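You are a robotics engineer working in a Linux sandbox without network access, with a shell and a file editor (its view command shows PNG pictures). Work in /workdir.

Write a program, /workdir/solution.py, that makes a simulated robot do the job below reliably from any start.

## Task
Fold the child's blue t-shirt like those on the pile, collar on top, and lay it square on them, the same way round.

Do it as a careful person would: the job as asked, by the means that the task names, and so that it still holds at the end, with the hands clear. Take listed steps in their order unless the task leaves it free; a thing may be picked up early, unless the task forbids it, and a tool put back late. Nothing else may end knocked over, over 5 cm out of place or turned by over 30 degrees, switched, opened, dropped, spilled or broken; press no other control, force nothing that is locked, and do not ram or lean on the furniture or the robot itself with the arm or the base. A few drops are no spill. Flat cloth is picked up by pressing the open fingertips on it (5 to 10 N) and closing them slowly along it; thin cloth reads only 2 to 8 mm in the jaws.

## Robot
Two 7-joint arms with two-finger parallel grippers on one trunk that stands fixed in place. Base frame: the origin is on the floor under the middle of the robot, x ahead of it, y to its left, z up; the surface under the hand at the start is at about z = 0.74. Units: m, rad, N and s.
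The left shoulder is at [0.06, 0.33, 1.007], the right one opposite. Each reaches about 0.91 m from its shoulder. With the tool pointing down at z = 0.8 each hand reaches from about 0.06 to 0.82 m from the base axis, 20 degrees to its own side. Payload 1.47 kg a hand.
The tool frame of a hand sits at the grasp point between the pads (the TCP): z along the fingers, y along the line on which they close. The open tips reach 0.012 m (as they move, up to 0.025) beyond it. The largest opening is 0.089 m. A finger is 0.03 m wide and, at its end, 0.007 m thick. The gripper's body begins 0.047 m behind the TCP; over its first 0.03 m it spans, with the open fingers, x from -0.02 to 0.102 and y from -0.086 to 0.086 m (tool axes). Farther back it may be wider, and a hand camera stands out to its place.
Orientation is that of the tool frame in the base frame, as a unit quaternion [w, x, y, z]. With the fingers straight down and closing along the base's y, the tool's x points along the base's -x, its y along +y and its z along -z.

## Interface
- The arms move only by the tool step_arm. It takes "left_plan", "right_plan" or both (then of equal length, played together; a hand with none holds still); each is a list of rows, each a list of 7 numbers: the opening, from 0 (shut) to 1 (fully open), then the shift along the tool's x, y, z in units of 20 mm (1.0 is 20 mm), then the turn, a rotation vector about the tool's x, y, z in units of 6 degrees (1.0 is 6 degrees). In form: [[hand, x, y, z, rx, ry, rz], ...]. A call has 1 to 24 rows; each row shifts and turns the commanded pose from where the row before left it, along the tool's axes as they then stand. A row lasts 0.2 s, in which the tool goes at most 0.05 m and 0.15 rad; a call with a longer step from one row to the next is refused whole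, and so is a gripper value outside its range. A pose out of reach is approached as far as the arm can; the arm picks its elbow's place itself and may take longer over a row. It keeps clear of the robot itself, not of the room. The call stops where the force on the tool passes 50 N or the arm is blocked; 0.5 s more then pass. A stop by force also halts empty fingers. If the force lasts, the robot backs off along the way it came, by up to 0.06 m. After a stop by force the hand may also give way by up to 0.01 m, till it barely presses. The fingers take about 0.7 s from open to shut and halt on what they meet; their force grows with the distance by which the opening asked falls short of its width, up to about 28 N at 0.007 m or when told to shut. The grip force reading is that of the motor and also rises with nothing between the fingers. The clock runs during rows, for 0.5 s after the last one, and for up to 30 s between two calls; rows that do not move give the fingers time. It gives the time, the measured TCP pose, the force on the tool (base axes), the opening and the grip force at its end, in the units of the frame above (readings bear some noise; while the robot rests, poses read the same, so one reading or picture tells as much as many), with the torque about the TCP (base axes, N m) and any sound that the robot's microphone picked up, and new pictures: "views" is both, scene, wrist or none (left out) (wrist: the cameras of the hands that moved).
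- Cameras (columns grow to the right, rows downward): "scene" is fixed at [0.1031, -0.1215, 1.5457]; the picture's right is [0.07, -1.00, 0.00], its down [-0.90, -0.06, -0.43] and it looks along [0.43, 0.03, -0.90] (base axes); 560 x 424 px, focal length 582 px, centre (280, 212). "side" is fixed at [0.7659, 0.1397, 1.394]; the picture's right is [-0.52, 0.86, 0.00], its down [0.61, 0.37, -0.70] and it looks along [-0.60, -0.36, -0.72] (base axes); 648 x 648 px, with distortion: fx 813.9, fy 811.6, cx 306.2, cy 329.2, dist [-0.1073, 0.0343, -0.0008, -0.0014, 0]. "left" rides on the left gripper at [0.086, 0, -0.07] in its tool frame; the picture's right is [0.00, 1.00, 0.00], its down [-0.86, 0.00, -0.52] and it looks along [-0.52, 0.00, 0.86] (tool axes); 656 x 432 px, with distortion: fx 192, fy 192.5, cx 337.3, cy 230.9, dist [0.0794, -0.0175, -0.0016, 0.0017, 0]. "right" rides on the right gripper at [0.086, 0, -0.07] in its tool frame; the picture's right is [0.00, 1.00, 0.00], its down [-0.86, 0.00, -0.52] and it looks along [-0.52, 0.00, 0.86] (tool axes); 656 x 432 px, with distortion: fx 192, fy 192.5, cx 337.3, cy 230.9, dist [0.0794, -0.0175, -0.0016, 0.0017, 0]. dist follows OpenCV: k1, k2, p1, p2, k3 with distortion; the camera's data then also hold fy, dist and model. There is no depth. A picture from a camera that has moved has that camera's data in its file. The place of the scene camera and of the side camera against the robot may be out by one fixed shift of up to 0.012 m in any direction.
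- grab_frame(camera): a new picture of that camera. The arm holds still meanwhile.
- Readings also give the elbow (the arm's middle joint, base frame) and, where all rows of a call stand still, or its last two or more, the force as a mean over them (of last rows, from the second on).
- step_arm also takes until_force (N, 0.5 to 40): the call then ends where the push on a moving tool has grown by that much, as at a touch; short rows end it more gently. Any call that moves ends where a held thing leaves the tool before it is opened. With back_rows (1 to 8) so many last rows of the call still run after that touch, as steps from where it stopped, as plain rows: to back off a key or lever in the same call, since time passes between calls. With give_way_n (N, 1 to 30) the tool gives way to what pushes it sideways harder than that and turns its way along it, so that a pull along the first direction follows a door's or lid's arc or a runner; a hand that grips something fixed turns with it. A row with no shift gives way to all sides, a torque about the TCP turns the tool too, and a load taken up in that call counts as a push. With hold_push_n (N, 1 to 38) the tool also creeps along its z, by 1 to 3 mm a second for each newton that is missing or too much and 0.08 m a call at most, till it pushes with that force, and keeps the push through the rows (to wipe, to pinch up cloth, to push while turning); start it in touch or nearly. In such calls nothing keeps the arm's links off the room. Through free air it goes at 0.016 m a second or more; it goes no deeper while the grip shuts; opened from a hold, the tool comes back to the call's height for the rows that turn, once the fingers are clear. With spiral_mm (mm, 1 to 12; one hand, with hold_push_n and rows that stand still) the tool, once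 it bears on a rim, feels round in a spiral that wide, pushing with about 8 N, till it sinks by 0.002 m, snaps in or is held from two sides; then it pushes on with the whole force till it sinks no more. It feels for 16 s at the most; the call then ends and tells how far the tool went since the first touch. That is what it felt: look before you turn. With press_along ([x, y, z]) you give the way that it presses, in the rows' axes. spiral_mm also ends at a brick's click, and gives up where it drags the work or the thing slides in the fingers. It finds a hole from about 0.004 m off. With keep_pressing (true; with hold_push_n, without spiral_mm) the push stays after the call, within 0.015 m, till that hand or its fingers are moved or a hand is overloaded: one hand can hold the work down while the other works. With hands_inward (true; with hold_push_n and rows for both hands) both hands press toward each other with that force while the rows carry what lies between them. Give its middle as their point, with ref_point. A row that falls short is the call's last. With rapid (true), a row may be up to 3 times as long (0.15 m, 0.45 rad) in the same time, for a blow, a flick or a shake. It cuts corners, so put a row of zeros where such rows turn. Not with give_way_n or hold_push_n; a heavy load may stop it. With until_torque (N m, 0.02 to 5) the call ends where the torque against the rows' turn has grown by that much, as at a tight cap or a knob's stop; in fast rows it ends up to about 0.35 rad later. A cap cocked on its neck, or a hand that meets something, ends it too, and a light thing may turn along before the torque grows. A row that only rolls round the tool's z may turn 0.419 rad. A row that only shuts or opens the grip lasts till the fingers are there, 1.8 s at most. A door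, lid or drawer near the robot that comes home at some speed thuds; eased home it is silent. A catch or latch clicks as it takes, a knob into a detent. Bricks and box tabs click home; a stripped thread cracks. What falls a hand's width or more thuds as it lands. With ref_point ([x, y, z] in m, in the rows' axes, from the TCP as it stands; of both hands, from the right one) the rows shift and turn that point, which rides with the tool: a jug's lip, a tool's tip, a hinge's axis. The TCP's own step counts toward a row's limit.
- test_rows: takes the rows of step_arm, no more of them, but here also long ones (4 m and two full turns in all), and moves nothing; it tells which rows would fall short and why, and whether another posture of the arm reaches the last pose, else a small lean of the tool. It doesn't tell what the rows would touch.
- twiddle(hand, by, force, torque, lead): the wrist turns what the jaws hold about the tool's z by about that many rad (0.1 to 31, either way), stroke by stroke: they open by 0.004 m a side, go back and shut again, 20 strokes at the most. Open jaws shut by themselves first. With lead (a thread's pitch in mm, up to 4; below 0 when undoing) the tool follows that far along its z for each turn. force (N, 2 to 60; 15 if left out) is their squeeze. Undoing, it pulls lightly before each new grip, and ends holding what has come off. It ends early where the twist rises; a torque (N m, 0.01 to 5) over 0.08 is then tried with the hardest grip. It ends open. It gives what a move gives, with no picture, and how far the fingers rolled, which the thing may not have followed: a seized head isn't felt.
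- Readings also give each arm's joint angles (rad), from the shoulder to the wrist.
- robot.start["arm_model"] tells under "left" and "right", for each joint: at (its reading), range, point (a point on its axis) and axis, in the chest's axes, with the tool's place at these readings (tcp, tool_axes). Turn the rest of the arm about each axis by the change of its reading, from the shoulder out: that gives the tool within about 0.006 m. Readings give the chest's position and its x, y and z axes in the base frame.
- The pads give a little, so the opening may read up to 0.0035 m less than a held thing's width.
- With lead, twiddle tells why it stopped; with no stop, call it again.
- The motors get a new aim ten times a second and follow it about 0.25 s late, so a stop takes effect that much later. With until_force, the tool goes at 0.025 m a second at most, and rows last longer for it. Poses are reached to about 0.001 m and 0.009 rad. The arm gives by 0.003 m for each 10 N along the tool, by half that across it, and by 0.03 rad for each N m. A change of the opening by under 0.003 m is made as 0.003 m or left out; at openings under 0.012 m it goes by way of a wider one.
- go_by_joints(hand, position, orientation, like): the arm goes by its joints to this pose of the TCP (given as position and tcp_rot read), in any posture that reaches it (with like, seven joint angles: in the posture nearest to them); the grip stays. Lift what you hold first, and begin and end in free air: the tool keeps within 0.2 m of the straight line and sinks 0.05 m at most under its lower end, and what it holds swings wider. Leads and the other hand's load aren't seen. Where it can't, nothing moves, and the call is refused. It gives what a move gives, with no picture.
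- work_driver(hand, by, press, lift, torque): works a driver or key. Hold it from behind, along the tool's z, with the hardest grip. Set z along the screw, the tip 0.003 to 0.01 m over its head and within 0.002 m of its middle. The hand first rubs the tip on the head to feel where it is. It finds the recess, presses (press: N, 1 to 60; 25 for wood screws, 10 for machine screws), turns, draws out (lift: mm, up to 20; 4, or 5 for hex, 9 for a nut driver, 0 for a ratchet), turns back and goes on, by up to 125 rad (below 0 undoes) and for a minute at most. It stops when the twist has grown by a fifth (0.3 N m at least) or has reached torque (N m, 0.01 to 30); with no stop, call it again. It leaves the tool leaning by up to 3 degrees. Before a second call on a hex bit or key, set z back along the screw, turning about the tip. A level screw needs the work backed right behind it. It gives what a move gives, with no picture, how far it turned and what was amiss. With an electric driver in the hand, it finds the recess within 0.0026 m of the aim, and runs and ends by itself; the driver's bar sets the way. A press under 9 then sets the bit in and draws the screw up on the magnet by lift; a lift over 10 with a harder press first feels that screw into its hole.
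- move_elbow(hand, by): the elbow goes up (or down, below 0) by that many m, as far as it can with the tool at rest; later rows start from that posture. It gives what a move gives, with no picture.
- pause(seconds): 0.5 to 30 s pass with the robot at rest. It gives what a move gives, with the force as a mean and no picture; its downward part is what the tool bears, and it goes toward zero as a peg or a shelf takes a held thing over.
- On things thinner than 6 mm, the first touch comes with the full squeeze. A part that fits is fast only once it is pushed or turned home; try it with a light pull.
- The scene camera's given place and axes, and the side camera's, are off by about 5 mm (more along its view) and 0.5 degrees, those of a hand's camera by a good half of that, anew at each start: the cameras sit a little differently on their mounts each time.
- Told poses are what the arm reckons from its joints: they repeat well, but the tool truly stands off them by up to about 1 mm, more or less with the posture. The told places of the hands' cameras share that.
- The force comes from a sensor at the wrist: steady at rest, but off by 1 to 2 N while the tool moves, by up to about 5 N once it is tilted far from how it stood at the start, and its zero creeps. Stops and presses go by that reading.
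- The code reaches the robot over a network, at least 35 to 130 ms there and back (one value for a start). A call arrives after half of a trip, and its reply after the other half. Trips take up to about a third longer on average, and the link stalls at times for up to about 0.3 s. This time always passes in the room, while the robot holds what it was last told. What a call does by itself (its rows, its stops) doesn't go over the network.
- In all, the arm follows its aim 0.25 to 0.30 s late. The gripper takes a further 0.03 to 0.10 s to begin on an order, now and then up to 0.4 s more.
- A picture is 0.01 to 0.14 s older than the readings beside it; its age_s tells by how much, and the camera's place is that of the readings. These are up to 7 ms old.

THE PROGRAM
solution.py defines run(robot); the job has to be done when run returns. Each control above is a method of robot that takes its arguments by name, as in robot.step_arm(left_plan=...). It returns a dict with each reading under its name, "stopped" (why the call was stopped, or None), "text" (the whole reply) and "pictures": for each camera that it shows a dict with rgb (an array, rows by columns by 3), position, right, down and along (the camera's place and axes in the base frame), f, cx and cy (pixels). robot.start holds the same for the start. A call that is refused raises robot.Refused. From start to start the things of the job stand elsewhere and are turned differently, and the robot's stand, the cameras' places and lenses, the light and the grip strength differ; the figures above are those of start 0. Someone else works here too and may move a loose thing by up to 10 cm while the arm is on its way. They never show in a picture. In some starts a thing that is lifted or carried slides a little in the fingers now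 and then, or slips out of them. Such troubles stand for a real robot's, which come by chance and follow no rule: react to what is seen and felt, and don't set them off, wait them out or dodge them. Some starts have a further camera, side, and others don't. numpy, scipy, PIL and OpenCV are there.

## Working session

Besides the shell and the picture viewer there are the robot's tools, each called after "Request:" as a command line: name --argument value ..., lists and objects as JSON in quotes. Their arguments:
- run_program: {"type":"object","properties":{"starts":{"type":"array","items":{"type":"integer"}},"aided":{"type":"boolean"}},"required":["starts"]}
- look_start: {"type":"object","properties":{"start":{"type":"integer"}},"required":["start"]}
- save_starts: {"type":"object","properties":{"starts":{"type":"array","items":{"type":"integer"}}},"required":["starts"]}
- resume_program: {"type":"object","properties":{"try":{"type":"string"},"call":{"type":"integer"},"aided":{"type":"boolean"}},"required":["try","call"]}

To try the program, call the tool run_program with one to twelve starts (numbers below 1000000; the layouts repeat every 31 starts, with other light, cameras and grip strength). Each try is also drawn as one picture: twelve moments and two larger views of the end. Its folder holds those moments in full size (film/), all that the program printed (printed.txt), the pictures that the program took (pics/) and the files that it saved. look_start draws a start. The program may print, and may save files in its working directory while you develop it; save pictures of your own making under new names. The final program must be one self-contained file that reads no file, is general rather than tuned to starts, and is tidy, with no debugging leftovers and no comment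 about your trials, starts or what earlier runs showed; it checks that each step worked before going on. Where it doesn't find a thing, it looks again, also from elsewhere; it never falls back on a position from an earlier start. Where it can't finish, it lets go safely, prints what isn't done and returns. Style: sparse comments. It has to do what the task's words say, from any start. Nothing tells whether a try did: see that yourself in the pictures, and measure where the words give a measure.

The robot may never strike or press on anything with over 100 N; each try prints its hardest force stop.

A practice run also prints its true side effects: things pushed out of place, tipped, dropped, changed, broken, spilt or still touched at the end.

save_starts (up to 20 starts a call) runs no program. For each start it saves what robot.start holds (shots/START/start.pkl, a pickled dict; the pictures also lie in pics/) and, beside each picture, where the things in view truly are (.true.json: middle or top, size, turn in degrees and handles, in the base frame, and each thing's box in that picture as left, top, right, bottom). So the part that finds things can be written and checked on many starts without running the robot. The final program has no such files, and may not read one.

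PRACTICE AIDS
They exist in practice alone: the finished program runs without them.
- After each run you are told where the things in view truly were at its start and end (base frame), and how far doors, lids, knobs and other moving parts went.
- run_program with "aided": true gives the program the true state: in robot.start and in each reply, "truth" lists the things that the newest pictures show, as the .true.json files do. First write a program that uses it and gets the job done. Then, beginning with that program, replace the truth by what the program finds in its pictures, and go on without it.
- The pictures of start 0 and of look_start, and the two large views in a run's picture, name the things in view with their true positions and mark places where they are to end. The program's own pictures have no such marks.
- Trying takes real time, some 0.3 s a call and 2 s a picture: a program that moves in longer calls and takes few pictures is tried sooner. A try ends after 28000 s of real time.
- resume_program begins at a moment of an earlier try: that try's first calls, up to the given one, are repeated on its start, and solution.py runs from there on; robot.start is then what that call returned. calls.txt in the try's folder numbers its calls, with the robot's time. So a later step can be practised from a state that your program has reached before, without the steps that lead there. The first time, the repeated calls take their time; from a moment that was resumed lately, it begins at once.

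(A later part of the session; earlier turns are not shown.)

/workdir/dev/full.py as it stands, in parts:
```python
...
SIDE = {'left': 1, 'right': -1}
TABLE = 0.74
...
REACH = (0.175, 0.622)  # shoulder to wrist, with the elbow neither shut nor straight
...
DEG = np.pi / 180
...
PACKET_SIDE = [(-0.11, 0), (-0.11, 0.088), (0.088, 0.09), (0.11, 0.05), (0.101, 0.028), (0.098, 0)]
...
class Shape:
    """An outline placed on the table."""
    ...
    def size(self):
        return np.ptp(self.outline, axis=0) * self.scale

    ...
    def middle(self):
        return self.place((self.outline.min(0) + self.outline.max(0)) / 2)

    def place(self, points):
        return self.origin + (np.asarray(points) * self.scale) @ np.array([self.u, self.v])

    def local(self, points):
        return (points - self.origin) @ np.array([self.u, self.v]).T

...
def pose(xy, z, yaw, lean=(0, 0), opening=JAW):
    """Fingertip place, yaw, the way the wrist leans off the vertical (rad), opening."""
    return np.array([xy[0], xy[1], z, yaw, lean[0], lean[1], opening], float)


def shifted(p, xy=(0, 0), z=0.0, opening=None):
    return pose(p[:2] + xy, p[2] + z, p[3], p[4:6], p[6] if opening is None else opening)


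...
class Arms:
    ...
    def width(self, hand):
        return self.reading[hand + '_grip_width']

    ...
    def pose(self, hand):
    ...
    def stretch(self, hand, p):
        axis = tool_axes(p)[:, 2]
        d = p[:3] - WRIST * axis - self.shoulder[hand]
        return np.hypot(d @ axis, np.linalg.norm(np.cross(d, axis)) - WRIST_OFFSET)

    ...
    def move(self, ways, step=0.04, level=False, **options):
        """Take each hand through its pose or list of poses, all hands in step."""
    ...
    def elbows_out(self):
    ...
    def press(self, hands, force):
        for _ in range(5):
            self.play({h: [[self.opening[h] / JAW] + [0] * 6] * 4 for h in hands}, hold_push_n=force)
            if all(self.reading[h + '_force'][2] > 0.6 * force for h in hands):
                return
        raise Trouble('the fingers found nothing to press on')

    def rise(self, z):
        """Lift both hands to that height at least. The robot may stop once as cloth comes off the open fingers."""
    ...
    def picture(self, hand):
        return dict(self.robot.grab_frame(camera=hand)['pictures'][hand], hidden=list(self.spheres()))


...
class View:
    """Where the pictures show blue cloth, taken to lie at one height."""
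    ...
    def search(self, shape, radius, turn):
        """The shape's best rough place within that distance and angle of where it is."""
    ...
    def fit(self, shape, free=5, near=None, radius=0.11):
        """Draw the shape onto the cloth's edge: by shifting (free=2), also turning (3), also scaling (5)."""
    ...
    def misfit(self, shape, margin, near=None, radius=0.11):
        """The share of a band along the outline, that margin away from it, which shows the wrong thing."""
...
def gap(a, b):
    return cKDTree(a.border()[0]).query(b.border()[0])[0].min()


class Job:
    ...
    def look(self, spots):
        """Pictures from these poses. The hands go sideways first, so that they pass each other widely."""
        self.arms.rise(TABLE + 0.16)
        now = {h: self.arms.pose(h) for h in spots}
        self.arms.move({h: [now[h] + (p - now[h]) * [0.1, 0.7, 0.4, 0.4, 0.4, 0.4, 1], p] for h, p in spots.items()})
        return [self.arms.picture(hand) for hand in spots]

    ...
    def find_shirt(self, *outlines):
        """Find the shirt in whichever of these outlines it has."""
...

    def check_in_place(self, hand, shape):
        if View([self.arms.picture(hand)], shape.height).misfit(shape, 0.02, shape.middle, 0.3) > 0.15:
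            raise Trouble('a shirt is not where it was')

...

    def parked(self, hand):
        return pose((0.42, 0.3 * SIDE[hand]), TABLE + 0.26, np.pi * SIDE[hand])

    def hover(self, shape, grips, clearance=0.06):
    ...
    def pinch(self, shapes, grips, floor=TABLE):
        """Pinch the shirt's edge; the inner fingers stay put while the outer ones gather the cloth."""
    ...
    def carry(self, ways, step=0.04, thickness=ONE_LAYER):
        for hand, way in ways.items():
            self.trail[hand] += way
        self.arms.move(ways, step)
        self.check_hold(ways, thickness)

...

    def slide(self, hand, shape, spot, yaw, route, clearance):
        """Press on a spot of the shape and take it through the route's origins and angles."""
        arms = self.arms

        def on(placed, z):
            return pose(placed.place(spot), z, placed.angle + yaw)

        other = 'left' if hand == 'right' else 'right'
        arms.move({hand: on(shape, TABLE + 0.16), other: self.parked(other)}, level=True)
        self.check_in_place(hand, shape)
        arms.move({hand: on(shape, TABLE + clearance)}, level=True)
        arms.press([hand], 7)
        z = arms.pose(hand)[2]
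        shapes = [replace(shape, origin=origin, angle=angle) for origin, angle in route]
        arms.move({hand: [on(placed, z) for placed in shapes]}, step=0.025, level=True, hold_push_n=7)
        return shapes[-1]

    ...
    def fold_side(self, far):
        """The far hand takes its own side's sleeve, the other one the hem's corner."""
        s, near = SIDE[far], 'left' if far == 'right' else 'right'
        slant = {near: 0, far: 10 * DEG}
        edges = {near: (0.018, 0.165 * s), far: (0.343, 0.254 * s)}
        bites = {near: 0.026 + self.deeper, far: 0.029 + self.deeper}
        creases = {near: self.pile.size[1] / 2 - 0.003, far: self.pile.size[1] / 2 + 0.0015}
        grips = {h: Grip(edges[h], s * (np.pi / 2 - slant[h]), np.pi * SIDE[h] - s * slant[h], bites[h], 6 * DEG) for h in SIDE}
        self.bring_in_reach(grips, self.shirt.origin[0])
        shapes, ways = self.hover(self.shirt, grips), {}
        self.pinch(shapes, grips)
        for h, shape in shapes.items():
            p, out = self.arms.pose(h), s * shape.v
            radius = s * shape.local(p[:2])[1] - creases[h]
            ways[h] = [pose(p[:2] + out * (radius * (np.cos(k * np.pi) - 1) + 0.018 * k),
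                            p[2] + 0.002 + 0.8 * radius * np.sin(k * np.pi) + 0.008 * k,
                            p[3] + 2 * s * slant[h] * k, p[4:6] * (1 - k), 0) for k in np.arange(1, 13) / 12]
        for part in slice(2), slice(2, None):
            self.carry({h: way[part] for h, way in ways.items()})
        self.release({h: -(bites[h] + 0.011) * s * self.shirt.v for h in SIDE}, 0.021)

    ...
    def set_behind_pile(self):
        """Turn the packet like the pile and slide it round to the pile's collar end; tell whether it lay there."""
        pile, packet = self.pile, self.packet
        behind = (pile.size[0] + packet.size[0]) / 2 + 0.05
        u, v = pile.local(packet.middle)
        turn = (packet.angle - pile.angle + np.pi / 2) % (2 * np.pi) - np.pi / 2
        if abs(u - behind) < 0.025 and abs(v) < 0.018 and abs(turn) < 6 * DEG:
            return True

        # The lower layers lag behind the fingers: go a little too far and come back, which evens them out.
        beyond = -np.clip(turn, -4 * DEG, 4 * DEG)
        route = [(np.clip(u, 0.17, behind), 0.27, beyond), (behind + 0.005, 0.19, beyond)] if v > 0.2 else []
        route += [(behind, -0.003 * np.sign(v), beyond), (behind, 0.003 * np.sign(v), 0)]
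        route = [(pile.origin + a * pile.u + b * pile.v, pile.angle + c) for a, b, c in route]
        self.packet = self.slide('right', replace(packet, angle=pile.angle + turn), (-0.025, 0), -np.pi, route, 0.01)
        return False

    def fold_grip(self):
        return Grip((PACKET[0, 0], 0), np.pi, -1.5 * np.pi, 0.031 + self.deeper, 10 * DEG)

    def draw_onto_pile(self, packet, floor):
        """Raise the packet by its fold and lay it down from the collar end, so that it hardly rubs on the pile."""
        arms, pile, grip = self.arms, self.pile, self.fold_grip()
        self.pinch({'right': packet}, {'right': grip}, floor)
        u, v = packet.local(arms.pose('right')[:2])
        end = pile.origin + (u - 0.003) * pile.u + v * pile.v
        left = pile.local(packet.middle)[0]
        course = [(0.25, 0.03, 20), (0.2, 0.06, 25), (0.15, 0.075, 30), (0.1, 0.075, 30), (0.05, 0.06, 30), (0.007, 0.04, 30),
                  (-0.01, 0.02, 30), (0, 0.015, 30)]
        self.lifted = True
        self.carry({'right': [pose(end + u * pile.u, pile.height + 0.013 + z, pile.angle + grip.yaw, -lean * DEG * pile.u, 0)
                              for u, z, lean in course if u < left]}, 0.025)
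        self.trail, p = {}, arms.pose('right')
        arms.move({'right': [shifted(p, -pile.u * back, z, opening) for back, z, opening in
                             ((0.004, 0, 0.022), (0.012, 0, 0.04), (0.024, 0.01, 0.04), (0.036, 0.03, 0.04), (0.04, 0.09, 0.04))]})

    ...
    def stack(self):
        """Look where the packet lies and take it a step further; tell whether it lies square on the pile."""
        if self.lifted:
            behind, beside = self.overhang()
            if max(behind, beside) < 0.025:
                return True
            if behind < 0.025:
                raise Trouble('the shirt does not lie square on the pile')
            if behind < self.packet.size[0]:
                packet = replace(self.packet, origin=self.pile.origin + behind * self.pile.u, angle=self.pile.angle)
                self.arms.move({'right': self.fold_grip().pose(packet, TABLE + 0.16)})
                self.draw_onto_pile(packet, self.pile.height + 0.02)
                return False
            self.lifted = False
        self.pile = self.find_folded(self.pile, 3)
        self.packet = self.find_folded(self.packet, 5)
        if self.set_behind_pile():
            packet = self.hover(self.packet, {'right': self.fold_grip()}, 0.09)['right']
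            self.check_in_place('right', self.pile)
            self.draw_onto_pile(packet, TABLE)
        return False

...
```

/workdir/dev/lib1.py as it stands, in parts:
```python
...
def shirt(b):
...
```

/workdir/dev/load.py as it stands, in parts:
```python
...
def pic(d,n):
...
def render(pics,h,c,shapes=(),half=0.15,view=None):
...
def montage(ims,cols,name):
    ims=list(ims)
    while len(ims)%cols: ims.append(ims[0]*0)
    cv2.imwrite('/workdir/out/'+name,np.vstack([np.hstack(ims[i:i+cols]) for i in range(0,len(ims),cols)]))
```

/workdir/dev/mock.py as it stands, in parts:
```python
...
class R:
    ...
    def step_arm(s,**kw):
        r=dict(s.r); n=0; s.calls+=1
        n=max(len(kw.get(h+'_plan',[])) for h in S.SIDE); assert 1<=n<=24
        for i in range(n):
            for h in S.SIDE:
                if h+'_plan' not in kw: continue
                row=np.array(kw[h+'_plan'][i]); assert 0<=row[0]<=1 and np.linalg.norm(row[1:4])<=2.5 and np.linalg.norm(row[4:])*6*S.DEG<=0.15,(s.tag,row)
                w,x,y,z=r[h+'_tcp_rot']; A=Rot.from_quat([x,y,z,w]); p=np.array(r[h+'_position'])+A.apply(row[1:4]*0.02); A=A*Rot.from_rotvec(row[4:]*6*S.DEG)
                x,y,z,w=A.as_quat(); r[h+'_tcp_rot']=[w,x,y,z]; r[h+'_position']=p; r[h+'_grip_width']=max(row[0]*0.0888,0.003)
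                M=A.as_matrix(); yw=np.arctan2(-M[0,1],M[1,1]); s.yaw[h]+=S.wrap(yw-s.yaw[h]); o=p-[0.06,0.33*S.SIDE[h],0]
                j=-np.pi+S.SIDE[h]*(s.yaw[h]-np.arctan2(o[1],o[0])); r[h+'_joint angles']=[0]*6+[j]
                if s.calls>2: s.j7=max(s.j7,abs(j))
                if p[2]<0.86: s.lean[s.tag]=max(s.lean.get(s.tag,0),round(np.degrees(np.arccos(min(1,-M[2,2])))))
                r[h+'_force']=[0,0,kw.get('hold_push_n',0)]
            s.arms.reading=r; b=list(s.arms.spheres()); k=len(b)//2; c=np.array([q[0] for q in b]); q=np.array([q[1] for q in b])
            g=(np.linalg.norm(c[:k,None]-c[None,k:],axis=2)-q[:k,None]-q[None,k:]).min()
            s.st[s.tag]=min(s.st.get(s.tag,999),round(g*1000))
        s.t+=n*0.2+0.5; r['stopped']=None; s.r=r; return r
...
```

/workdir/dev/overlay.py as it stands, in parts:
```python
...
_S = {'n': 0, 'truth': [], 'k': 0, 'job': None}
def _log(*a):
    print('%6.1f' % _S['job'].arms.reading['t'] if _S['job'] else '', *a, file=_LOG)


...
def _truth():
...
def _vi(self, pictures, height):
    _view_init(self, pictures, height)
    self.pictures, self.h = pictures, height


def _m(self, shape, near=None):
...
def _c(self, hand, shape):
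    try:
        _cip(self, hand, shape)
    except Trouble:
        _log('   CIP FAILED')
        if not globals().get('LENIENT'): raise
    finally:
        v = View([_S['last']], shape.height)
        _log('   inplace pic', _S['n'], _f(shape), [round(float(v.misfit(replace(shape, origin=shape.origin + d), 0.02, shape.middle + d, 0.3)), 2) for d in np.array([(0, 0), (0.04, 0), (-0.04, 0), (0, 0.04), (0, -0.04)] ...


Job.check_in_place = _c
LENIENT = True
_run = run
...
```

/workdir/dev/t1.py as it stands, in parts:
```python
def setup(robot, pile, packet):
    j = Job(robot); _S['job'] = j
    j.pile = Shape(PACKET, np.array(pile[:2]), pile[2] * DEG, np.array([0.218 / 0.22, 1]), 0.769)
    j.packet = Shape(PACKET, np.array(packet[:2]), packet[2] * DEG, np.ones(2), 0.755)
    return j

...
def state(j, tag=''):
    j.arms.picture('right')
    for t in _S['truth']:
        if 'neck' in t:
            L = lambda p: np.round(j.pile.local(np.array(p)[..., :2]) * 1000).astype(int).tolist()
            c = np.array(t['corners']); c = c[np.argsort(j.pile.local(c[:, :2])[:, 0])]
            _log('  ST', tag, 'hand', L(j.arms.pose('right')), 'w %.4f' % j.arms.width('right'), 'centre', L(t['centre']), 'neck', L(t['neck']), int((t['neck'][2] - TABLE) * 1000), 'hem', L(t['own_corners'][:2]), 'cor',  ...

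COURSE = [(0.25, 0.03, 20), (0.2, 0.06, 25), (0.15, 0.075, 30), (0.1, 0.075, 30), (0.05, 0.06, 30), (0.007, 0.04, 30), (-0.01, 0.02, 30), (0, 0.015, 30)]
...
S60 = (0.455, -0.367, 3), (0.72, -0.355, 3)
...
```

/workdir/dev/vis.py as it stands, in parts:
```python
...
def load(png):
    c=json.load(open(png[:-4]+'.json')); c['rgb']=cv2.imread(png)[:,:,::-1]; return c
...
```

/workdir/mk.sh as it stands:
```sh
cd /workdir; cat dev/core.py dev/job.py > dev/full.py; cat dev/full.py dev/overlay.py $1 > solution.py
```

```bash
cd /workdir && tail -18 runs/039_start60/calls.txt | tr '\n' ';'; cat >> dev/t1.py <<'EOF'

def held(j, course=COURSE, steps=False, step=0.025, end=(-0.071, -0.001)):
    arms, pile = j.arms, j.pile
    arms.opening['right'] = 0
    end = pile.origin + end[0] * pile.u + end[1] * pile.v
    way = [pose(end + u * pile.u, pile.height + 0.013 + z, pile.angle - 1.5 * np.pi, -lean * DEG * pile.u, 0) for u, z, lean in course]
    for p in (way if steps else [way]):
        arms.move({'right': p}, step); state(j)
EOF
cat > dev/t.py <<'EOF'
def trial(robot):
    held(setup(robot, *S60), steps=True)
EOF
sh mk.sh "dev/t1.py dev/t.py"
```

```text
93 154.4 s grab_frame;94 155.4 s step_arm;95 155.5 s grab_frame;96 155.9 s grab_frame;97 159.5 s step_arm;98 159.6 s grab_frame;99 161.1 s step_arm;100 162.5 s step_arm;101 163.9 s step_arm;102 164.1 s grab_frame;103 166.8 s step_arm;104 166.9 s grab_frame;105 171.4 s step_arm;106 171.5 s grab_frame;107 173.5 s step_arm;108 176.7 s step_arm;109 176.8 s grab_frame;110 177.2 s grab_frame;
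```

Request:
resume_program --try "039_start60" --call 103 --aided true

```text
start 60: the program ran to its end; ended at 177 s after 16 calls; force stops 0; side effects: child tee is still touched; picture: runs/040_start60/film.png
truly, at the start (base frame, m): small blue t-shirt middle [0.544, 0.075, 0.742], its own corners (two of the hem, then the upper outer ends) [[0.325, -0.108, 0.742], [0.301, 0.224, 0.742], [0.64, 0.335, 0.743], [0.677, -0.169, 0.743]], the middle of its top edge [0.746, 0.089, 0.742], 100% lying open; folded blue t-shirt middle [0.455, -0.367, 0.771], turned -87.0 degrees; folded blue t-shirt middle [0.466, -0.361, 0.75], turned -90.0 degrees
truly, at the end (base frame, m): small blue t-shirt middle [0.454, -0.372, 0.795], its own corners (two of the hem, then the upper outer ends) [[0.548, -0.345, 0.792], [0.538, -0.405, 0.793], [0.484, -0.437, 0.79], [0.488, -0.324, 0.791]], the middle of its top edge [0.564, -0.375, 0.783], 26% lying open; folded blue t-shirt middle [0.455, -0.367, 0.771], turned -87.0 degrees; folded blue t-shirt middle [0.466, -0.361, 0.75], turned -90.0 degrees; wash basket middle [0.67, 0.56, 0.782], turned -90.0 degrees
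```

```bash
cd /workdir && grep -h -E ' ST |overh' runs/040*/log.txt | cut -c1-220; cat > dev/t.py <<'EOF'
def trial(robot):
    held(setup(robot, *S60), step=0.01)
EOF
sh mk.sh "dev/t1.py dev/t.py"
```

```text
 168.0   ST  hand [178, -1] w 0.0073 centre [238, 3] neck [347, 14] 2 hem [[323, 39], [319, -27]] cor [[137, 79], [152, -75], [333, 95], [334, -86]]
 169.3   ST  hand [129, 0] w 0.0073 centre [178, -2] neck [279, -1] 2 hem [[258, 26], [246, -38]] cor [[83, 74], [94, -68], [255, -98], [275, 80]]
 170.7   ST  hand [79, -2] w 0.0073 centre [126, -5] neck [224, -11] 2 hem [[203, 18], [186, -44]] cor [[37, 74], [41, -68], [194, -101], [227, 71]]
 172.0   ST  hand [30, -1] w 0.0073 centre [90, -6] neck [179, -16] 2 hem [[167, 15], [154, -45]] cor [[-5, -68], [-1, 77], [151, -111], [196, 61]]
 173.4   ST  hand [-21, -1] w 0.0073 centre [48, -6] neck [138, -12] 19 hem [[135, 20], [128, -46]] cor [[-53, -69], [-44, 77], [121, -111], [158, 66]]
 174.6   ST  hand [-64, -1] w 0.0073 centre [11, -5] neck [118, -13] 39 hem [[107, 18], [94, -44]] cor [[-90, -73], [-79, 86], [91, -110], [123, 71]]
 175.7   ST  hand [-81, 0] w 0.0073 centre [-3, -5] neck [108, -14] 43 hem [[93, 17], [80, -42]] cor [[-106, -76], [-88, 94], [80, -107], [102, 79]]
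 176.7   ST  hand [-71, -2] w 0.0073 centre [-1, -5] neck [108, -14] 43 hem [[94, 17], [81, -42]] cor [[-104, -74], [-88, 93], [80, -108], [102, 80]]
```

Request:
resume_program --try "039_start60" --call 103 --aided true

```text
start 60: the program ran to its end; ended at 176 s after 3 calls; force stops 0; side effects: child tee is still touched; picture: runs/041_start60/film.png
truly, at the start (base frame, m): small blue t-shirt middle [0.544, 0.075, 0.742], its own corners (two of the hem, then the upper outer ends) [[0.325, -0.108, 0.742], [0.301, 0.224, 0.742], [0.64, 0.335, 0.743], [0.677, -0.169, 0.743]], the middle of its top edge [0.746, 0.089, 0.742], 100% lying open; folded blue t-shirt middle [0.455, -0.367, 0.771], turned -87.0 degrees; folded blue t-shirt middle [0.466, -0.361, 0.75], turned -90.0 degrees
truly, at the end (base frame, m): small blue t-shirt middle [0.455, -0.372, 0.795], its own corners (two of the hem, then the upper outer ends) [[0.549, -0.346, 0.791], [0.539, -0.406, 0.792], [0.485, -0.438, 0.79], [0.49, -0.324, 0.791]], the middle of its top edge [0.565, -0.375, 0.783], 26% lying open; folded blue t-shirt middle [0.455, -0.367, 0.771], turned -87.0 degrees; folded blue t-shirt middle [0.466, -0.361, 0.75], turned -90.0 degrees; wash basket middle [0.67, 0.56, 0.782], turned -90.0 degrees
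```

```bash
cd /workdir && grep -h -E ' ST |overh' runs/041*/log.txt | cut -c1-220
```

```text
 176.3   ST  hand [-72, -1] w 0.0073 centre [0, -5] neck [109, -14] 43 hem [[95, 16], [82, -43]] cor [[-103, -74], [-86, 93], [81, -108], [104, 79]]
```

```bash
cd /workdir && cat >> dev/t1.py <<'EOF'

def steer(j, course, end=(-0.071, -0.001)):
    arms, pile = j.arms, j.pile
    arms.opening['right'] = 0
    end = pile.origin + end[0] * pile.u + end[1] * pile.v
    for u, z, lean, v, yaw, roll in course:
        arms.move({'right': pose(end + u * pile.u + v * pile.v, pile.height + 0.013 + z, pile.angle - 1.5 * np.pi + yaw * DEG, -lean * DEG * pile.u + roll * DEG * pile.v, 0)}, 0.025); state(j)
EOF
cat > dev/t.py <<'EOF'
def trial(robot):
    steer(setup(robot, *S60), [c + (0, y, 0) for c, y in zip(COURSE, (0, 0, 0, 15, 15, 15, 15, 15))])
EOF
sh mk.sh "dev/t1.py dev/t.py"
```

```text
(no output)
```

Request:
resume_program --try "039_start60" --call 103 --aided true

```text
start 60: the program ran to its end; ended at 177 s after 16 calls; force stops 0; side effects: child tee is still touched; picture: runs/042_start60/film.png
truly, at the start (base frame, m): small blue t-shirt middle [0.544, 0.075, 0.742], its own corners (two of the hem, then the upper outer ends) [[0.325, -0.108, 0.742], [0.301, 0.224, 0.742], [0.64, 0.335, 0.743], [0.677, -0.169, 0.743]], the middle of its top edge [0.746, 0.089, 0.742], 100% lying open; folded blue t-shirt middle [0.455, -0.367, 0.771], turned -87.0 degrees; folded blue t-shirt middle [0.466, -0.361, 0.75], turned -90.0 degrees
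truly, at the end (base frame, m): small blue t-shirt middle [0.455, -0.364, 0.795], its own corners (two of the hem, then the upper outer ends) [[0.545, -0.331, 0.792], [0.541, -0.39, 0.792], [0.491, -0.427, 0.79], [0.484, -0.314, 0.791]], the middle of its top edge [0.565, -0.354, 0.788], 25% lying open; folded blue t-shirt middle [0.455, -0.367, 0.771], turned -87.0 degrees; folded blue t-shirt middle [0.466, -0.361, 0.75], turned -90.0 degrees; wash basket middle [0.67, 0.56, 0.782], turned -90.0 degrees
```

```bash
cd /workdir && grep -h -E ' ST |overh' runs/042*/log.txt | cut -c1-220; ls runs/042*/pics/*.png | head -20; python - <<'EOF'
import cv2,glob,numpy as np
fs=sorted(glob.glob('/workdir/runs/040_start60/pics/*right.png'))[-8:]
ims=[cv2.imread(f) for f in fs[1:5]]
cv2.imwrite('/workdir/out/m.png',np.vstack([np.hstack(ims[:2]),np.hstack(ims[2:])]))
EOF
```

```text
 168.0   ST  hand [178, -1] w 0.0073 centre [238, 3] neck [347, 14] 2 hem [[323, 39], [319, -27]] cor [[137, 79], [152, -75], [333, 95], [334, -86]]
 169.3   ST  hand [129, 0] w 0.0073 centre [178, -2] neck [279, -1] 2 hem [[258, 26], [246, -38]] cor [[83, 74], [94, -68], [255, -98], [275, 80]]
 170.7   ST  hand [79, -2] w 0.0073 centre [126, -5] neck [224, -11] 2 hem [[203, 18], [186, -44]] cor [[37, 74], [41, -68], [194, -101], [227, 71]]
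 172.0   ST  hand [30, 0] w 0.0073 centre [91, -3] neck [181, -8] 2 hem [[167, 20], [153, -39]] cor [[-1, 77], [7, -72], [159, -104], [193, 70]]
 173.4   ST  hand [-22, -1] w 0.0073 centre [49, -1] neck [141, 3] 20 hem [[135, 28], [130, -35]] cor [[-47, 79], [-41, -74], [133, -97], [152, 81]]
 174.5   ST  hand [-64, -1] w 0.0067 centre [11, 1] neck [119, 5] 39 hem [[104, 31], [96, -31]] cor [[-84, 87], [-80, -76], [101, -93], [114, 87]]
 175.6   ST  hand [-81, 0] w 0.0067 centre [-2, 3] neck [110, 6] 48 hem [[91, 30], [85, -27]] cor [[-96, 93], [-94, -76], [92, -90], [103, 85]]
 176.6   ST  hand [-71, -1] w 0.0067 centre [0, 3] neck [111, 7] 48 hem [[92, 31], [85, -27]] cor [[-96, 92], [-92, -75], [93, -90], [104, 86]]
runs/042_start60/pics/133_right.png
runs/042_start60/pics/135_right.png
runs/042_start60/pics/137_right.png
runs/042_start60/pics/139_right.png
runs/042_start60/pics/142_right.png
runs/042_start60/pics/144_right.png
runs/042_start60/pics/146_right.png
runs/042_start60/pics/148_right.png
```

View /workdir/out/m.png

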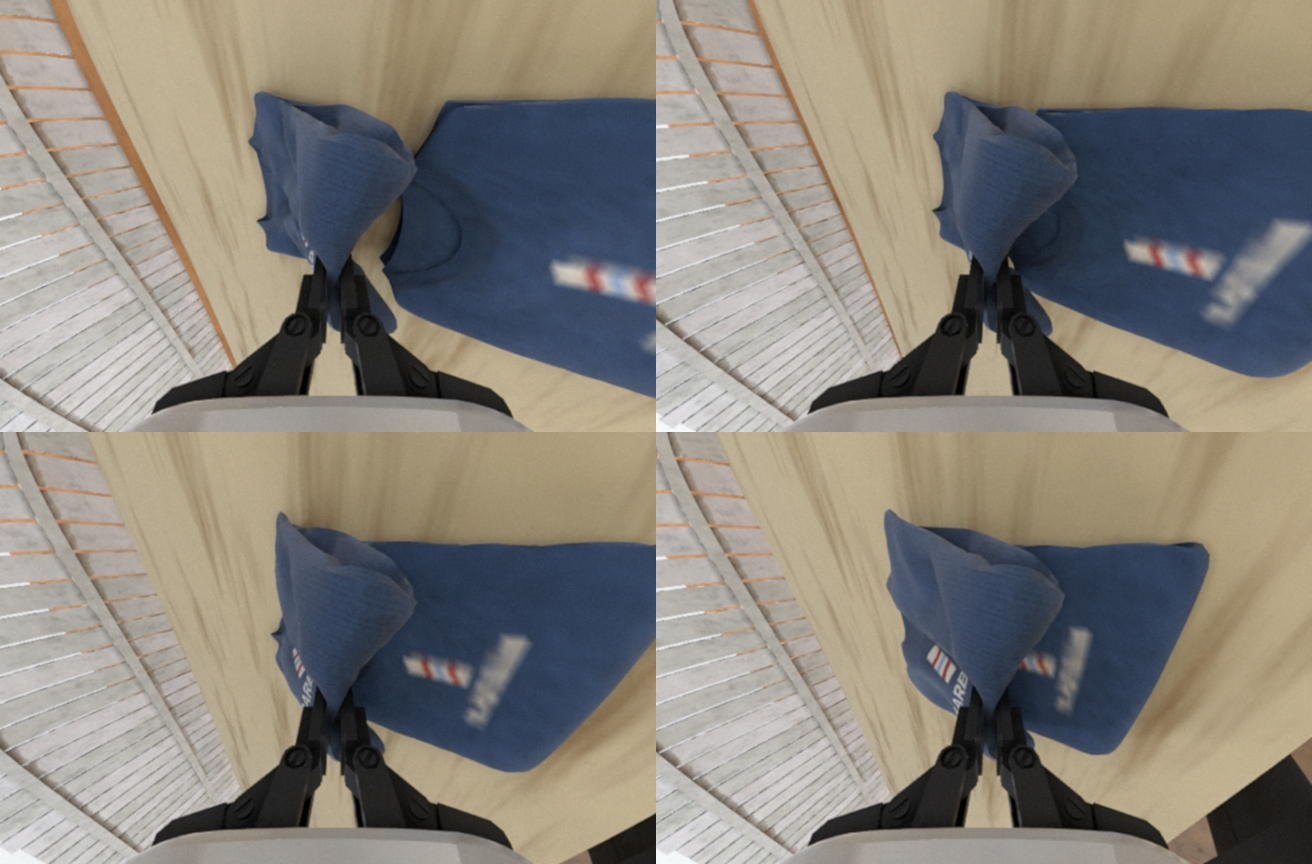

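```bash
cd /workdir/dev && cat > e12.py <<'EOF'
from load import *
import ast
pile=S.Shape(S.PACKET,np.array([0.455,-0.367]),3*S.DEG,np.array([0.218/0.22,1]),0.769); ims=[]
for r in ('038','040','042'):
    d=glob.glob(f'/workdir/runs/{r}*')[0]
    sts=[l for l in open(d+'/log.txt') if ' ST  hand' in l]
    ns=sorted(int(x[-7:-4]) for x in glob.glob(d+'/h*.pkl'))
    n0=1 if r!='038' else 6
    for k in range(4):
        hand=ast.literal_eval(re.search(r'hand (\[.*?\])',sts[k]).group(1)); neck=ast.literal_eval(re.search(r'neck (\[.*?\])',sts[k]).group(1))
        p=pic(d,n0+k); out=[]
        for h in (0.745,0.75,0.755):
            v=S.View([p],h)
            g=S.Shape(S.PACKET,pile.origin+(hand[0]/1000+0.148+(0.02 if k==0 else 0)-0.1)*pile.u,pile.angle,np.array([0.216/0.22,0.183/0.18]),h)
            f=v.fit(g,3,g.place((0.12,0)),0.11)
            out.append((np.round(pile.local(f.place((0.098,0)))*1000).astype(int).tolist(),round((f.angle-pile.angle)/S.DEG),round(float(v.misfit(f,0.01,f.place((0.12,0)))),2)))
            if h==0.75: ims.append(render([p],h,g.place((0.05,0)),[f]))
        print(r,k,neck,out)
montage(ims,4,'m.png')
EOF
python e12.py
```

```text
038 0 [344, 18] [([342, 11], 4, 0.13), ([336, 10], 3, 0.13), ([330, 9], 1, 0.09)]
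038 1 [278, 8] [([273, 3], -2, 0.08), ([270, 4], -4, 0.02), ([266, 4], -5, 0.01)]
038 2 [223, 5] [([221, 0], -6, 0.05), ([216, 2], -6, 0.04), ([211, 2], -6, 0.04)]
038 3 [179, 1] [([183, 3], 1, 0.19), ([178, 4], 1, 0.21), ([172, 2], 0, 0.21)]
040 0 [347, 14] [([345, 8], 3, 0.13), ([338, 6], 2, 0.13), ([332, 6], 0, 0.1)]
040 1 [279, -1] [([280, 6], -8, 0.02), ([274, 0], -8, 0.01), ([269, -4], -8, 0.01)]
040 2 [224, -11] [([223, -4], -13, 0.01), ([218, -7], -12, 0.0), ([212, -11], -13, 0.01)]
040 3 [179, -16] [([184, -8], -9, 0.11), ([179, -11], -10, 0.1), ([174, -15], -10, 0.09)]
042 0 [347, 14] [([345, 8], 3, 0.13), ([338, 6], 2, 0.13), ([332, 5], 0, 0.1)]
042 1 [279, -1] [([280, 5], -9, 0.02), ([274, 0], -8, 0.01), ([269, -4], -8, 0.01)]
042 2 [224, -11] [([223, -4], -13, 0.01), ([218, -8], -13, 0.0), ([212, -11], -13, 0.01)]
042 3 [181, -8] [([180, -8], -12, 0.05), ([176, -9], -12, 0.04), ([172, -10], -13, 0.03)]
```

View /workdir/out/m.png

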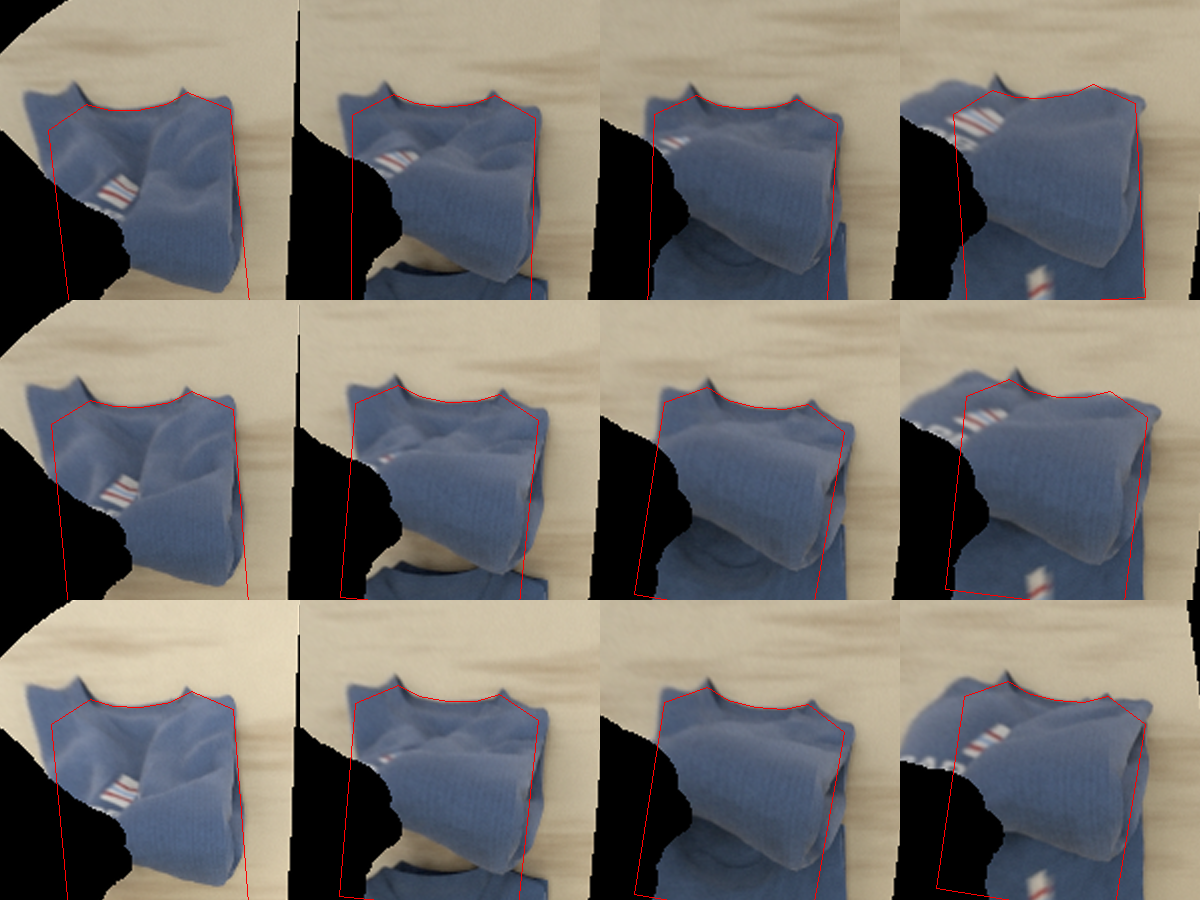

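```bash
cd /workdir/dev && cat > e13.py <<'EOF'
import sys,glob,re,numpy as np,ast
def T(l):
    m=re.search(r'own (\[\[.*?\]\]) cor (\[\[.*?\]\]) top (\S+) neck (\[.*?\])',l); return [np.array(ast.literal_eval(x)) for x in m.groups()]
for run in sys.argv[1:]:
  R=[];Q=[]
  for d in sorted(glob.glob(f'/workdir/runs/{run}_*')):
    L=open(d+'/log.txt').read().split('\n'); step=None; W={}; last=None; strip=None; pile=pk=None; z={}
    for l in L:
        if ' T own' in l: last=T(l)
        m=re.search(r'> (fold_side \w+|fold_across)',l)
        if m:
            step=m.group(1)
            if step=='fold_across' and strip is None: strip=last
        m=re.search(r'call \d+ l tip (\[.*?\]) F .* w (0.00\d+) .* r tip (\[.*?\]) F .* w (0.00\d+)',l)
        if m and step: W[step]=(float(m.group(2)),float(m.group(4))); z[step]=(eval(m.group(1)),eval(m.group(3)))
        m=re.search(r'  (pile|packet) \((\S+) (\S+)\) (\S+)',l)
        if m:
            x=np.array([float(m.group(i)) for i in (2,3,4)])
            if m.group(1)=='pile': pile=x
            else: pk=x
    own,cor,top,neck=strip; c=cor[np.argsort(cor[:,0])]; h=c[:2]; u=neck[:2]-h.mean(0); u/=np.linalg.norm(u); v=np.array([-u[1],u[0]])
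    o=np.sort((own[:2]-neck[:2])@v)*1000; e=[-(np.array(z['fold_side right'][0][:2])-neck[:2])@v*1000,(np.array(z['fold_side left'][1][:2])-neck[:2])@v*1000]
    R+=[(W['fold_side right'][0]*1000,-o[0],e[0]),(W['fold_side left'][1]*1000,o[1],e[1])]
    if pk is not None:
        a=np.radians(pile[2]); dd=pk[:2]-pile[:2]; Q.append((dd@[np.cos(a),np.sin(a)]*1000,dd@[-np.sin(a),np.cos(a)]*1000,(pk[2]-pile[2]+180)%360-180))
  R=np.array(sorted(R)); print(run,' '.join('%.1f:%.0f(%.0f)'%tuple(r) for r in R)); p=np.polyfit(R[:,0],R[:,1],1); print(p,R[:,1].std(),(R[:,1]-np.polyval(p,R[:,0])).std())
  Q=np.array(Q); print('staged',Q.mean(0).round(1),Q.std(0).round(1))
EOF
python e13.py 026 031 037
```

```text
026 2.6:57(67) 2.7:52(59) 2.8:33(68) 2.8:44(66) 2.8:48(65) 3.1:59(71) 3.2:36(61) 3.2:38(74) 3.2:43(67) 3.6:37(59) 3.6:45(66) 3.7:47(73) 3.9:33(59) 4.0:36(59) 4.0:38(65) 4.0:42(67) 4.0:45(74) 4.0:46(72) 4.3:44(71) 4.4:38(66) 4.4:39(66) 4.8:40(67) 5.2:44(70) 5.3:42(72)
[-2.75554231 53.06841508] 6.565664568477349 6.229554783334
staged [273.8   4.7   3.4] [4.  4.6 1.1]
031 2.5:45(57) 2.5:51(56) 2.7:42(60) 2.7:45(55) 2.7:45(55) 2.9:44(59) 3.2:34(58) 3.2:43(66) 3.2:49(-116) 3.3:37(59) 3.5:36(61) 3.6:37(59) 3.6:46(65) 3.8:38(63) 4.0:38(61) 4.4:42(65) 4.4:43(68) 4.5:39(67) 4.6:35(59) 4.7:43(67) 5.6:34(58) 5.6:35(59) 6.1:31(50) 6.1:33(53)
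[-3.36937672 53.29529112] 5.221283081648735 3.688021655561532
staged [ 2.701e+02  8.500e+00 -1.000e-01] [4.6 4.3 1.2]
037 2.7:45(65) 2.7:50(56) 2.8:22(43) 2.8:48(62) 2.8:52(58) 2.9:46(51) 3.2:28(48) 3.2:30(53) 3.5:29(53) 3.6:24(51) 3.6:30(56) 3.6:30(53) 3.6:31(54) 3.6:36(58) 3.6:36(59) 3.9:29(50) 3.9:32(55) 3.9:33(52) 4.0:29(52) 4.0:35(57) 4.1:30(48) 5.3:29(51) 5.3:30(50) 5.3:30(52)
[-5.21617519 53.01875133] 7.938241967902774 6.884601114367738
staged [274.3   6.2   1.6] [2.9 4.5 0.8]
```

```bash
cd /workdir && python - <<'EOF'
s=open('/workdir/dev/job.py').read()
a=s.index("    def slide(self"); b=s.index("    # steps")
s=s[:a]+'''    def slide(self, shape, spots, route):
        """Press each hand on its spot (u, yaw) of the centre line and take the shape through the route's origins and angles."""
        arms = self.arms

        def on(hand, placed, z):
            u, yaw = spots[hand]
            return pose(placed.place((u, 0)), z, placed.angle + yaw)

        arms.move({h: [shifted(on(h, shape, TABLE + 0.2), (0, 0.06 * SIDE[h])), on(h, shape, TABLE + 0.16)] for h in spots}, level=True)
        self.check_in_place(spots, shape)
        arms.move({h: on(h, shape, shape.height - 0.004) for h in spots}, level=True)
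        arms.press(spots, 7)
        shapes = [replace(shape, origin=origin, angle=angle) for origin, angle in route]
        arms.move({h: [on(h, placed, arms.pose(h)[2]) for placed in shapes] for h in spots}, step=0.025, level=True, hold_push_n=7)
        return shapes[-1]

    def bring_in_reach(self, grips, x):
        """Slide the shirt to lie straight before the robot, unless the grips are in easy reach."""
        self.arms.elbows_out()
        for _ in range(3):
            if all(self.arms.stretch(h, g.pose(self.shirt, TABLE)) < REACH[1] for h, g in grips.items()):
                break
            goal = replace(self.shirt, origin=np.array([x, 0.0]), angle=0.0)
            while gap(goal, self.pile) < 0.05:
                goal.origin += (0, 0.005)
            spots = {h: (0.32 if s * self.shirt.middle[1] > 0 else 0.08, 1.5 * np.pi * s) for h, s in SIDE.items()}
            self.shirt = self.slide(self.shirt, spots, [(goal.origin, goal.angle)])
            self.find_shirt(self.shirt.outline)
            self.arms.elbows_out()

'''+s[b:]
s=s.replace('''    def check_in_place(self, hand, shape):
        if View([self.arms.picture(hand)], shape.height).misfit''','''    def check_in_place(self, hands, shape):
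        if View([self.arms.picture(h) for h in hands], shape.height).misfit''')
s=s.replace("self.check_in_place('right', self.pile)","self.check_in_place(['right'], self.pile)")
s=s.replace('''        creases = {near: self.pile.size[1] / 2 - 0.003, far: self.pile.size[1] / 2 + 0.0015}
''','')
s=s.replace('''        self.pinch(shapes, grips)
        for h, shape in shapes.items():
            p, out = self.arms.pose(h), s * shape.v
            radius = s * shape.local(p[:2])[1] - creases[h]
''','''        self.pinch(shapes, grips)
        # The less cloth the jaws have gathered, the less of it falls beyond them.
        insets = {near: 0.002 + 5 * np.clip(0.0037 - self.arms.width(near), 0, 0.001), far: -0.0015}
        for h, shape in shapes.items():
            p, out = self.arms.pose(h), s * shape.v
            radius = s * shape.local(p[:2])[1] - self.pile.size[1] / 2 + insets[h]
''')
s=s.replace('''        arms.rise(TABLE + 0.16)
        arms.move({'left': shifted(arms.pose('left'), (0.05, 0.2), 0.1)})
        arms.move({'left': self.parked('left')})
''','')
s=s.replace('''    def parked(self, hand):
        return pose((0.42, 0.3 * SIDE[hand]), TABLE + 0.26, np.pi * SIDE[hand])
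''','''    def park_left(self):
        self.arms.rise(TABLE + 0.16)
        now = self.arms.pose('left')
        if now[1] < 0.28:
            self.arms.move({'left': [shifted(now, (0.05, 0.2), 0.1), pose((0.42, 0.3), TABLE + 0.26, np.pi)]})
''')
s=s.replace('''        if self.lifted:
            behind''','''        self.park_left()
        if self.lifted:
            behind''')
a=s.index("        beyond = -np.clip"); b=s.index("    def fold_grip")
s=s[:a]+'''        lag, side = np.clip(turn, -4 * DEG, 4 * DEG), np.clip(v, -0.02, 0.02)
        route = [(np.clip(u, 0.17, behind), 0.27, -1.4 * lag), (behind + 0.005, 0.19, -1.4 * lag)] if v > 0.2 else []
        route += [(behind, -0.4 * side, -1.4 * lag), (behind, -0.1 * side, -0.4 * lag)]
        route = [(pile.origin + a * pile.u + b * pile.v, pile.angle + c) for a, b, c in route]
        self.packet = self.slide(replace(packet, angle=pile.angle + turn), {'right': (-0.025, -np.pi)}, route)
        return False

'''+s[b:]
a=s.index("        end = pile.origin + (u - 0.003)"); b=s.index("        self.trail, p = {}")
s=s[:a]+'''        end = pile.origin + (u + 0.004) * pile.u + v * pile.v
        to_go, steer = pile.local(packet.middle)[0], 0.0

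        def course(*points):
            return [pose(end + ahead * pile.u, pile.height + 0.013 + z, pile.angle + grip.yaw + steer, -lean * DEG * pile.u, 0)
                    for ahead, z, lean in points if ahead < to_go]

        self.lifted = True
        if floor == TABLE:
            self.carry({'right': course((0.25, 0.03, 20), (0.2, 0.06, 25), (0.15, 0.075, 30))}, 0.025)
            steer = self.steering(packet)
        self.carry({'right': course((0.1, 0.075, 30), (0.05, 0.06, 30), (0.007, 0.04, 30), (-0.01, 0.02, 30), (0, 0.015, 30))}, 0.025)
'''+s[b:]
s=s.replace('''    def draw_onto_pile''','''    def steering(self, packet):
        """The turn of the hand that brings the trailing collar back to the pile's centre line."""
        pile, neck = self.pile, (PACKET_SIDE[-1][0], 0)
        view = View([self.arms.picture('right')], packet.height)
        trailing = replace(packet, origin=pile.origin + (pile.local(self.arms.pose('right')[:2])[0] + 0.04) * pile.u, angle=pile.angle)
        near = trailing.place(neck) + 0.02 * pile.u
        trailing = view.fit(trailing, 3, near)
        if view.misfit(trailing, 0.01, near) > 0.15:
            return 0.0
        before, now = (pile.local(shape.place(neck))[1] for shape in (packet, trailing))
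        return np.clip(-(now - 0.15 * before) / 0.07, -20 * DEG, 20 * DEG)

    def draw_onto_pile''')
open('/workdir/dev/job.py','w').write(s)
s=open('/workdir/dev/overlay.py').read()
s=s.replace("LENIENT = True","""_st = Job.steering


def _s2(self, packet):
    out = _st(self, packet)
    _truth()
    n = [t['neck'] for t in _S['truth'] if 'neck' in t]
    _log('   steer %.1f pic %d before %.0f' % (out / DEG, _S['n'], 1000 * self.pile.local(packet.place((0.098, 0)))[1]), 'true neck', n and np.round(1000 * self.pile.local(np.array(n[0][:2]))).tolist())
    return out


Job.steering = _s2""")
s=s.replace("""        v = View([_S['last']], shape.height)
""","""        v = _S['view']
""").replace("    self.pictures, self.h = pictures, height\n","    self.pictures, self.h = pictures, height\n    _S['view'] = self\n")
open('/workdir/dev/overlay.py','w').write(s)
EOF
sh mk.sh; python dev/mock.py dev/full.py 2>&1 | cut -c1-200 | sed 's/fold_s[rl]:6 //g; s/find_[sf]:0 //g; s/fold_a:10 //'
```

```text
0 t129 j7 2.5 lean slide:0 slideP:0 draw_o:23 gap fold_a:31 :37 
1 t113 j7 2.5 lean slideP:0 draw_o:30 gap fold_a:31 :37 
2 t125 j7 2.5 lean slide:0 slideP:0 draw_o:30 gap fold_a:31 :37 
3 t125 j7 2.7 lean slide:0 slideP:0 draw_o:23 gap fold_a:31 :37 
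4 t114 j7 2.5 lean slideP:0 draw_o:28 gap fold_a:31 :37 
5 t114 j7 2.5 lean slideP:0 draw_o:29 gap fold_a:31 :37 
6 t126 j7 2.6 lean slide:0 slideP:0 draw_o:26 gap fold_a:31 :37 
7 t116 j7 2.9 lean slideP:0 draw_o:23 gap fold_a:28 :31 slideP:34 
8 t125 j7 2.5 lean slide:0 slideP:0 draw_o:23 gap fold_a:31 :37 
9 t126 j7 2.5 lean fold_sr:9 slide:0 slideP:0 draw_o:25 gap fold_a:31 :37 
10 t116 j7 2.8 lean slideP:2 draw_o:26 gap fold_a:29 :32 
11 t125 j7 2.5 lean slide:0 slideP:0 draw_o:23 gap fold_a:31 :37 
12 t125 j7 2.6 lean slide:0 slideP:0 draw_o:30 gap fold_a:31 :37 
13 t139 j7 2.7 lean fold_sr:23 slide:0 slideP:22 draw_o:30 gap find_s:-124 slide:-124 fold_a:31 :37 
14 t127 j7 2.5 lean slide:0 slideP:0 draw_o:23 gap fold_a:31 :37 
15 t126 j7 2.5 lean fold_sr:10 slide:0 slideP:0 draw_o:23 gap fold_a:31 :37 
16 t113 j7 2.8 lean slideP:0 draw_o:26 gap fold_a:27 :31 slideP:39 
17 t126 j7 2.5 lean fold_sr:10 slide:0 slideP:0 draw_o:23 gap fold_a:31 :37 
18 t127 j7 2.5 lean slide:0 slideP:0 draw_o:23 gap fold_a:31 :37 
19 t127 j7 2.7 lean slide:0 slideP:0 draw_o:23 gap fold_a:31 :37 
20 t113 j7 2.5 lean slideP:0 draw_o:25 gap fold_a:31 :37 
21 t125 j7 2.8 lean fold_sr:8 slide:0 slideP:0 draw_o:23 gap fold_a:31 :37 
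22 t124 j7 2.5 lean fold_sr:12 slide:0 slideP:0 draw_o:30 gap fold_a:31 :37 
23 t124 j7 2.5 lean slide:0 slideP:0 draw_o:23 gap fold_a:31 :37 
24 t125 j7 2.5 lean slide:0 slideP:0 draw_o:30 gap fold_a:31 :37 
25 t129 j7 2.5 lean fold_sl:15 slide:0 slideP:0 draw_o:27 gap fold_a:31 :37 
26 t125 j7 2.5 lean fold_sr:25 slide:0 slideP:0 draw_o:23 gap fold_a:31 :37 
27 t126 j7 2.5 lean fold_sr:18 slide:0 slideP:3 draw_o:27 gap fold_a:31 :37 
28 t114 j7 2.6 lean slideP:0 draw_o:25 gap fold_a:30 :35 
29 t125 j7 2.5 lean fold_sr:15 slide:0 slideP:0 draw_o:24 gap fold_a:31 :37 
30 t128 j7 2.5 lean slide:0 slideP:0 draw_o:24 gap fold_a:31 :37 
```

```bash
cd /workdir && sed -i 's/^            s.st\[s.tag\]=/            if g<0.0 and len(sys.argv)==3: print(s.tag,s.calls,i,[np.round(r[h+"_position"],2).tolist() for h in S.SIDE],[round(s.yaw[h],1) for h in S.SIDE],round(g,3))\n&/' dev/mock.py && python dev/mock.py dev/full.py 13 | head -30; python -c "
import json; print(json.load(open('/workdir/dev/layouts.json'))['13'])"
```

```text
slide 31 12 [[0.38, 0.06, 0.96], [0.38, -0.06, 0.96]] [np.float64(4.7), np.float64(-4.7)] -0.004
slide 31 13 [[0.38, 0.03, 0.94], [0.38, -0.03, 0.94]] [np.float64(4.7), np.float64(-4.7)] -0.064
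slide 31 14 [[0.38, -0.0, 0.92], [0.38, 0.0, 0.92]] [np.float64(4.7), np.float64(-4.7)] -0.124
slide 32 0 [[0.38, -0.0, 0.89], [0.38, 0.0, 0.89]] [np.float64(4.7), np.float64(-4.7)] -0.124
slide 32 1 [[0.38, -0.0, 0.86], [0.38, 0.0, 0.86]] [np.float64(4.7), np.float64(-4.7)] -0.124
slide 32 2 [[0.38, -0.0, 0.83], [0.38, 0.0, 0.83]] [np.float64(4.7), np.float64(-4.7)] -0.124
slide 32 3 [[0.38, -0.0, 0.8], [0.38, 0.0, 0.8]] [np.float64(4.7), np.float64(-4.7)] -0.124
slide 32 4 [[0.38, 0.0, 0.76], [0.38, -0.0, 0.76]] [np.float64(4.7), np.float64(-4.7)] -0.124
slide 33 0 [[0.38, 0.0, 0.76], [0.38, -0.0, 0.76]] [np.float64(4.7), np.float64(-4.7)] -0.124
slide 33 1 [[0.38, 0.0, 0.76], [0.38, -0.0, 0.76]] [np.float64(4.7), np.float64(-4.7)] -0.124
slide 33 2 [[0.38, 0.0, 0.76], [0.38, -0.0, 0.76]] [np.float64(4.7), np.float64(-4.7)] -0.124
slide 33 3 [[0.38, 0.0, 0.76], [0.38, -0.0, 0.76]] [np.float64(4.7), np.float64(-4.7)] -0.124
slide 34 0 [[0.36, 0.0, 0.76], [0.36, -0.0, 0.76]] [np.float64(4.7), np.float64(-4.7)] -0.124
slide 34 1 [[0.34, 0.0, 0.76], [0.34, 0.0, 0.76]] [np.float64(4.7), np.float64(-4.7)] -0.124
slide 34 2 [[0.32, 0.0, 0.76], [0.32, -0.0, 0.76]] [np.float64(4.7), np.float64(-4.7)] -0.124
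slide 34 3 [[0.3, 0.0, 0.76], [0.3, -0.0, 0.76]] [np.float64(4.7), np.float64(-4.7)] -0.124
find_s 35 0 [[0.3, 0.0, 0.8], [0.3, -0.0, 0.8]] [np.float64(4.7), np.float64(-4.7)] -0.124
find_s 35 1 [[0.3, 0.0, 0.83], [0.3, -0.0, 0.83]] [np.float64(4.7), np.float64(-4.7)] -0.124
find_s 35 2 [[0.3, 0.0, 0.86], [0.3, -0.0, 0.86]] [np.float64(4.7), np.float64(-4.7)] -0.124
find_s 35 3 [[0.3, 0.0, 0.89], [0.3, -0.0, 0.89]] [np.float64(4.7), np.float64(-4.7)] -0.124
find_s 35 4 [[0.3, 0.0, 0.92], [0.3, -0.0, 0.92]] [np.float64(4.7), np.float64(-4.7)] -0.124
find_s 36 0 [[0.31, 0.02, 0.94], [0.31, -0.02, 0.94]] [np.float64(4.6), np.float64(-4.6)] -0.08
find_s 36 1 [[0.31, 0.04, 0.95], [0.31, -0.04, 0.95]] [np.float64(4.5), np.float64(-4.5)] -0.035
13 t139 j7 2.7 lean fold_sr:23 slide:0 find_s:0 fold_sl:6 fold_a:10 slideP:22 draw_o:30 gap find_s:-124 slide:-124 fold_a:31 :37 
{'hem': [0.30300000000000005, 0.1845], 'a': -0.1700700838297139, 'pc': [0.523, -0.287], 'pa': -0.29670597283903605}
```

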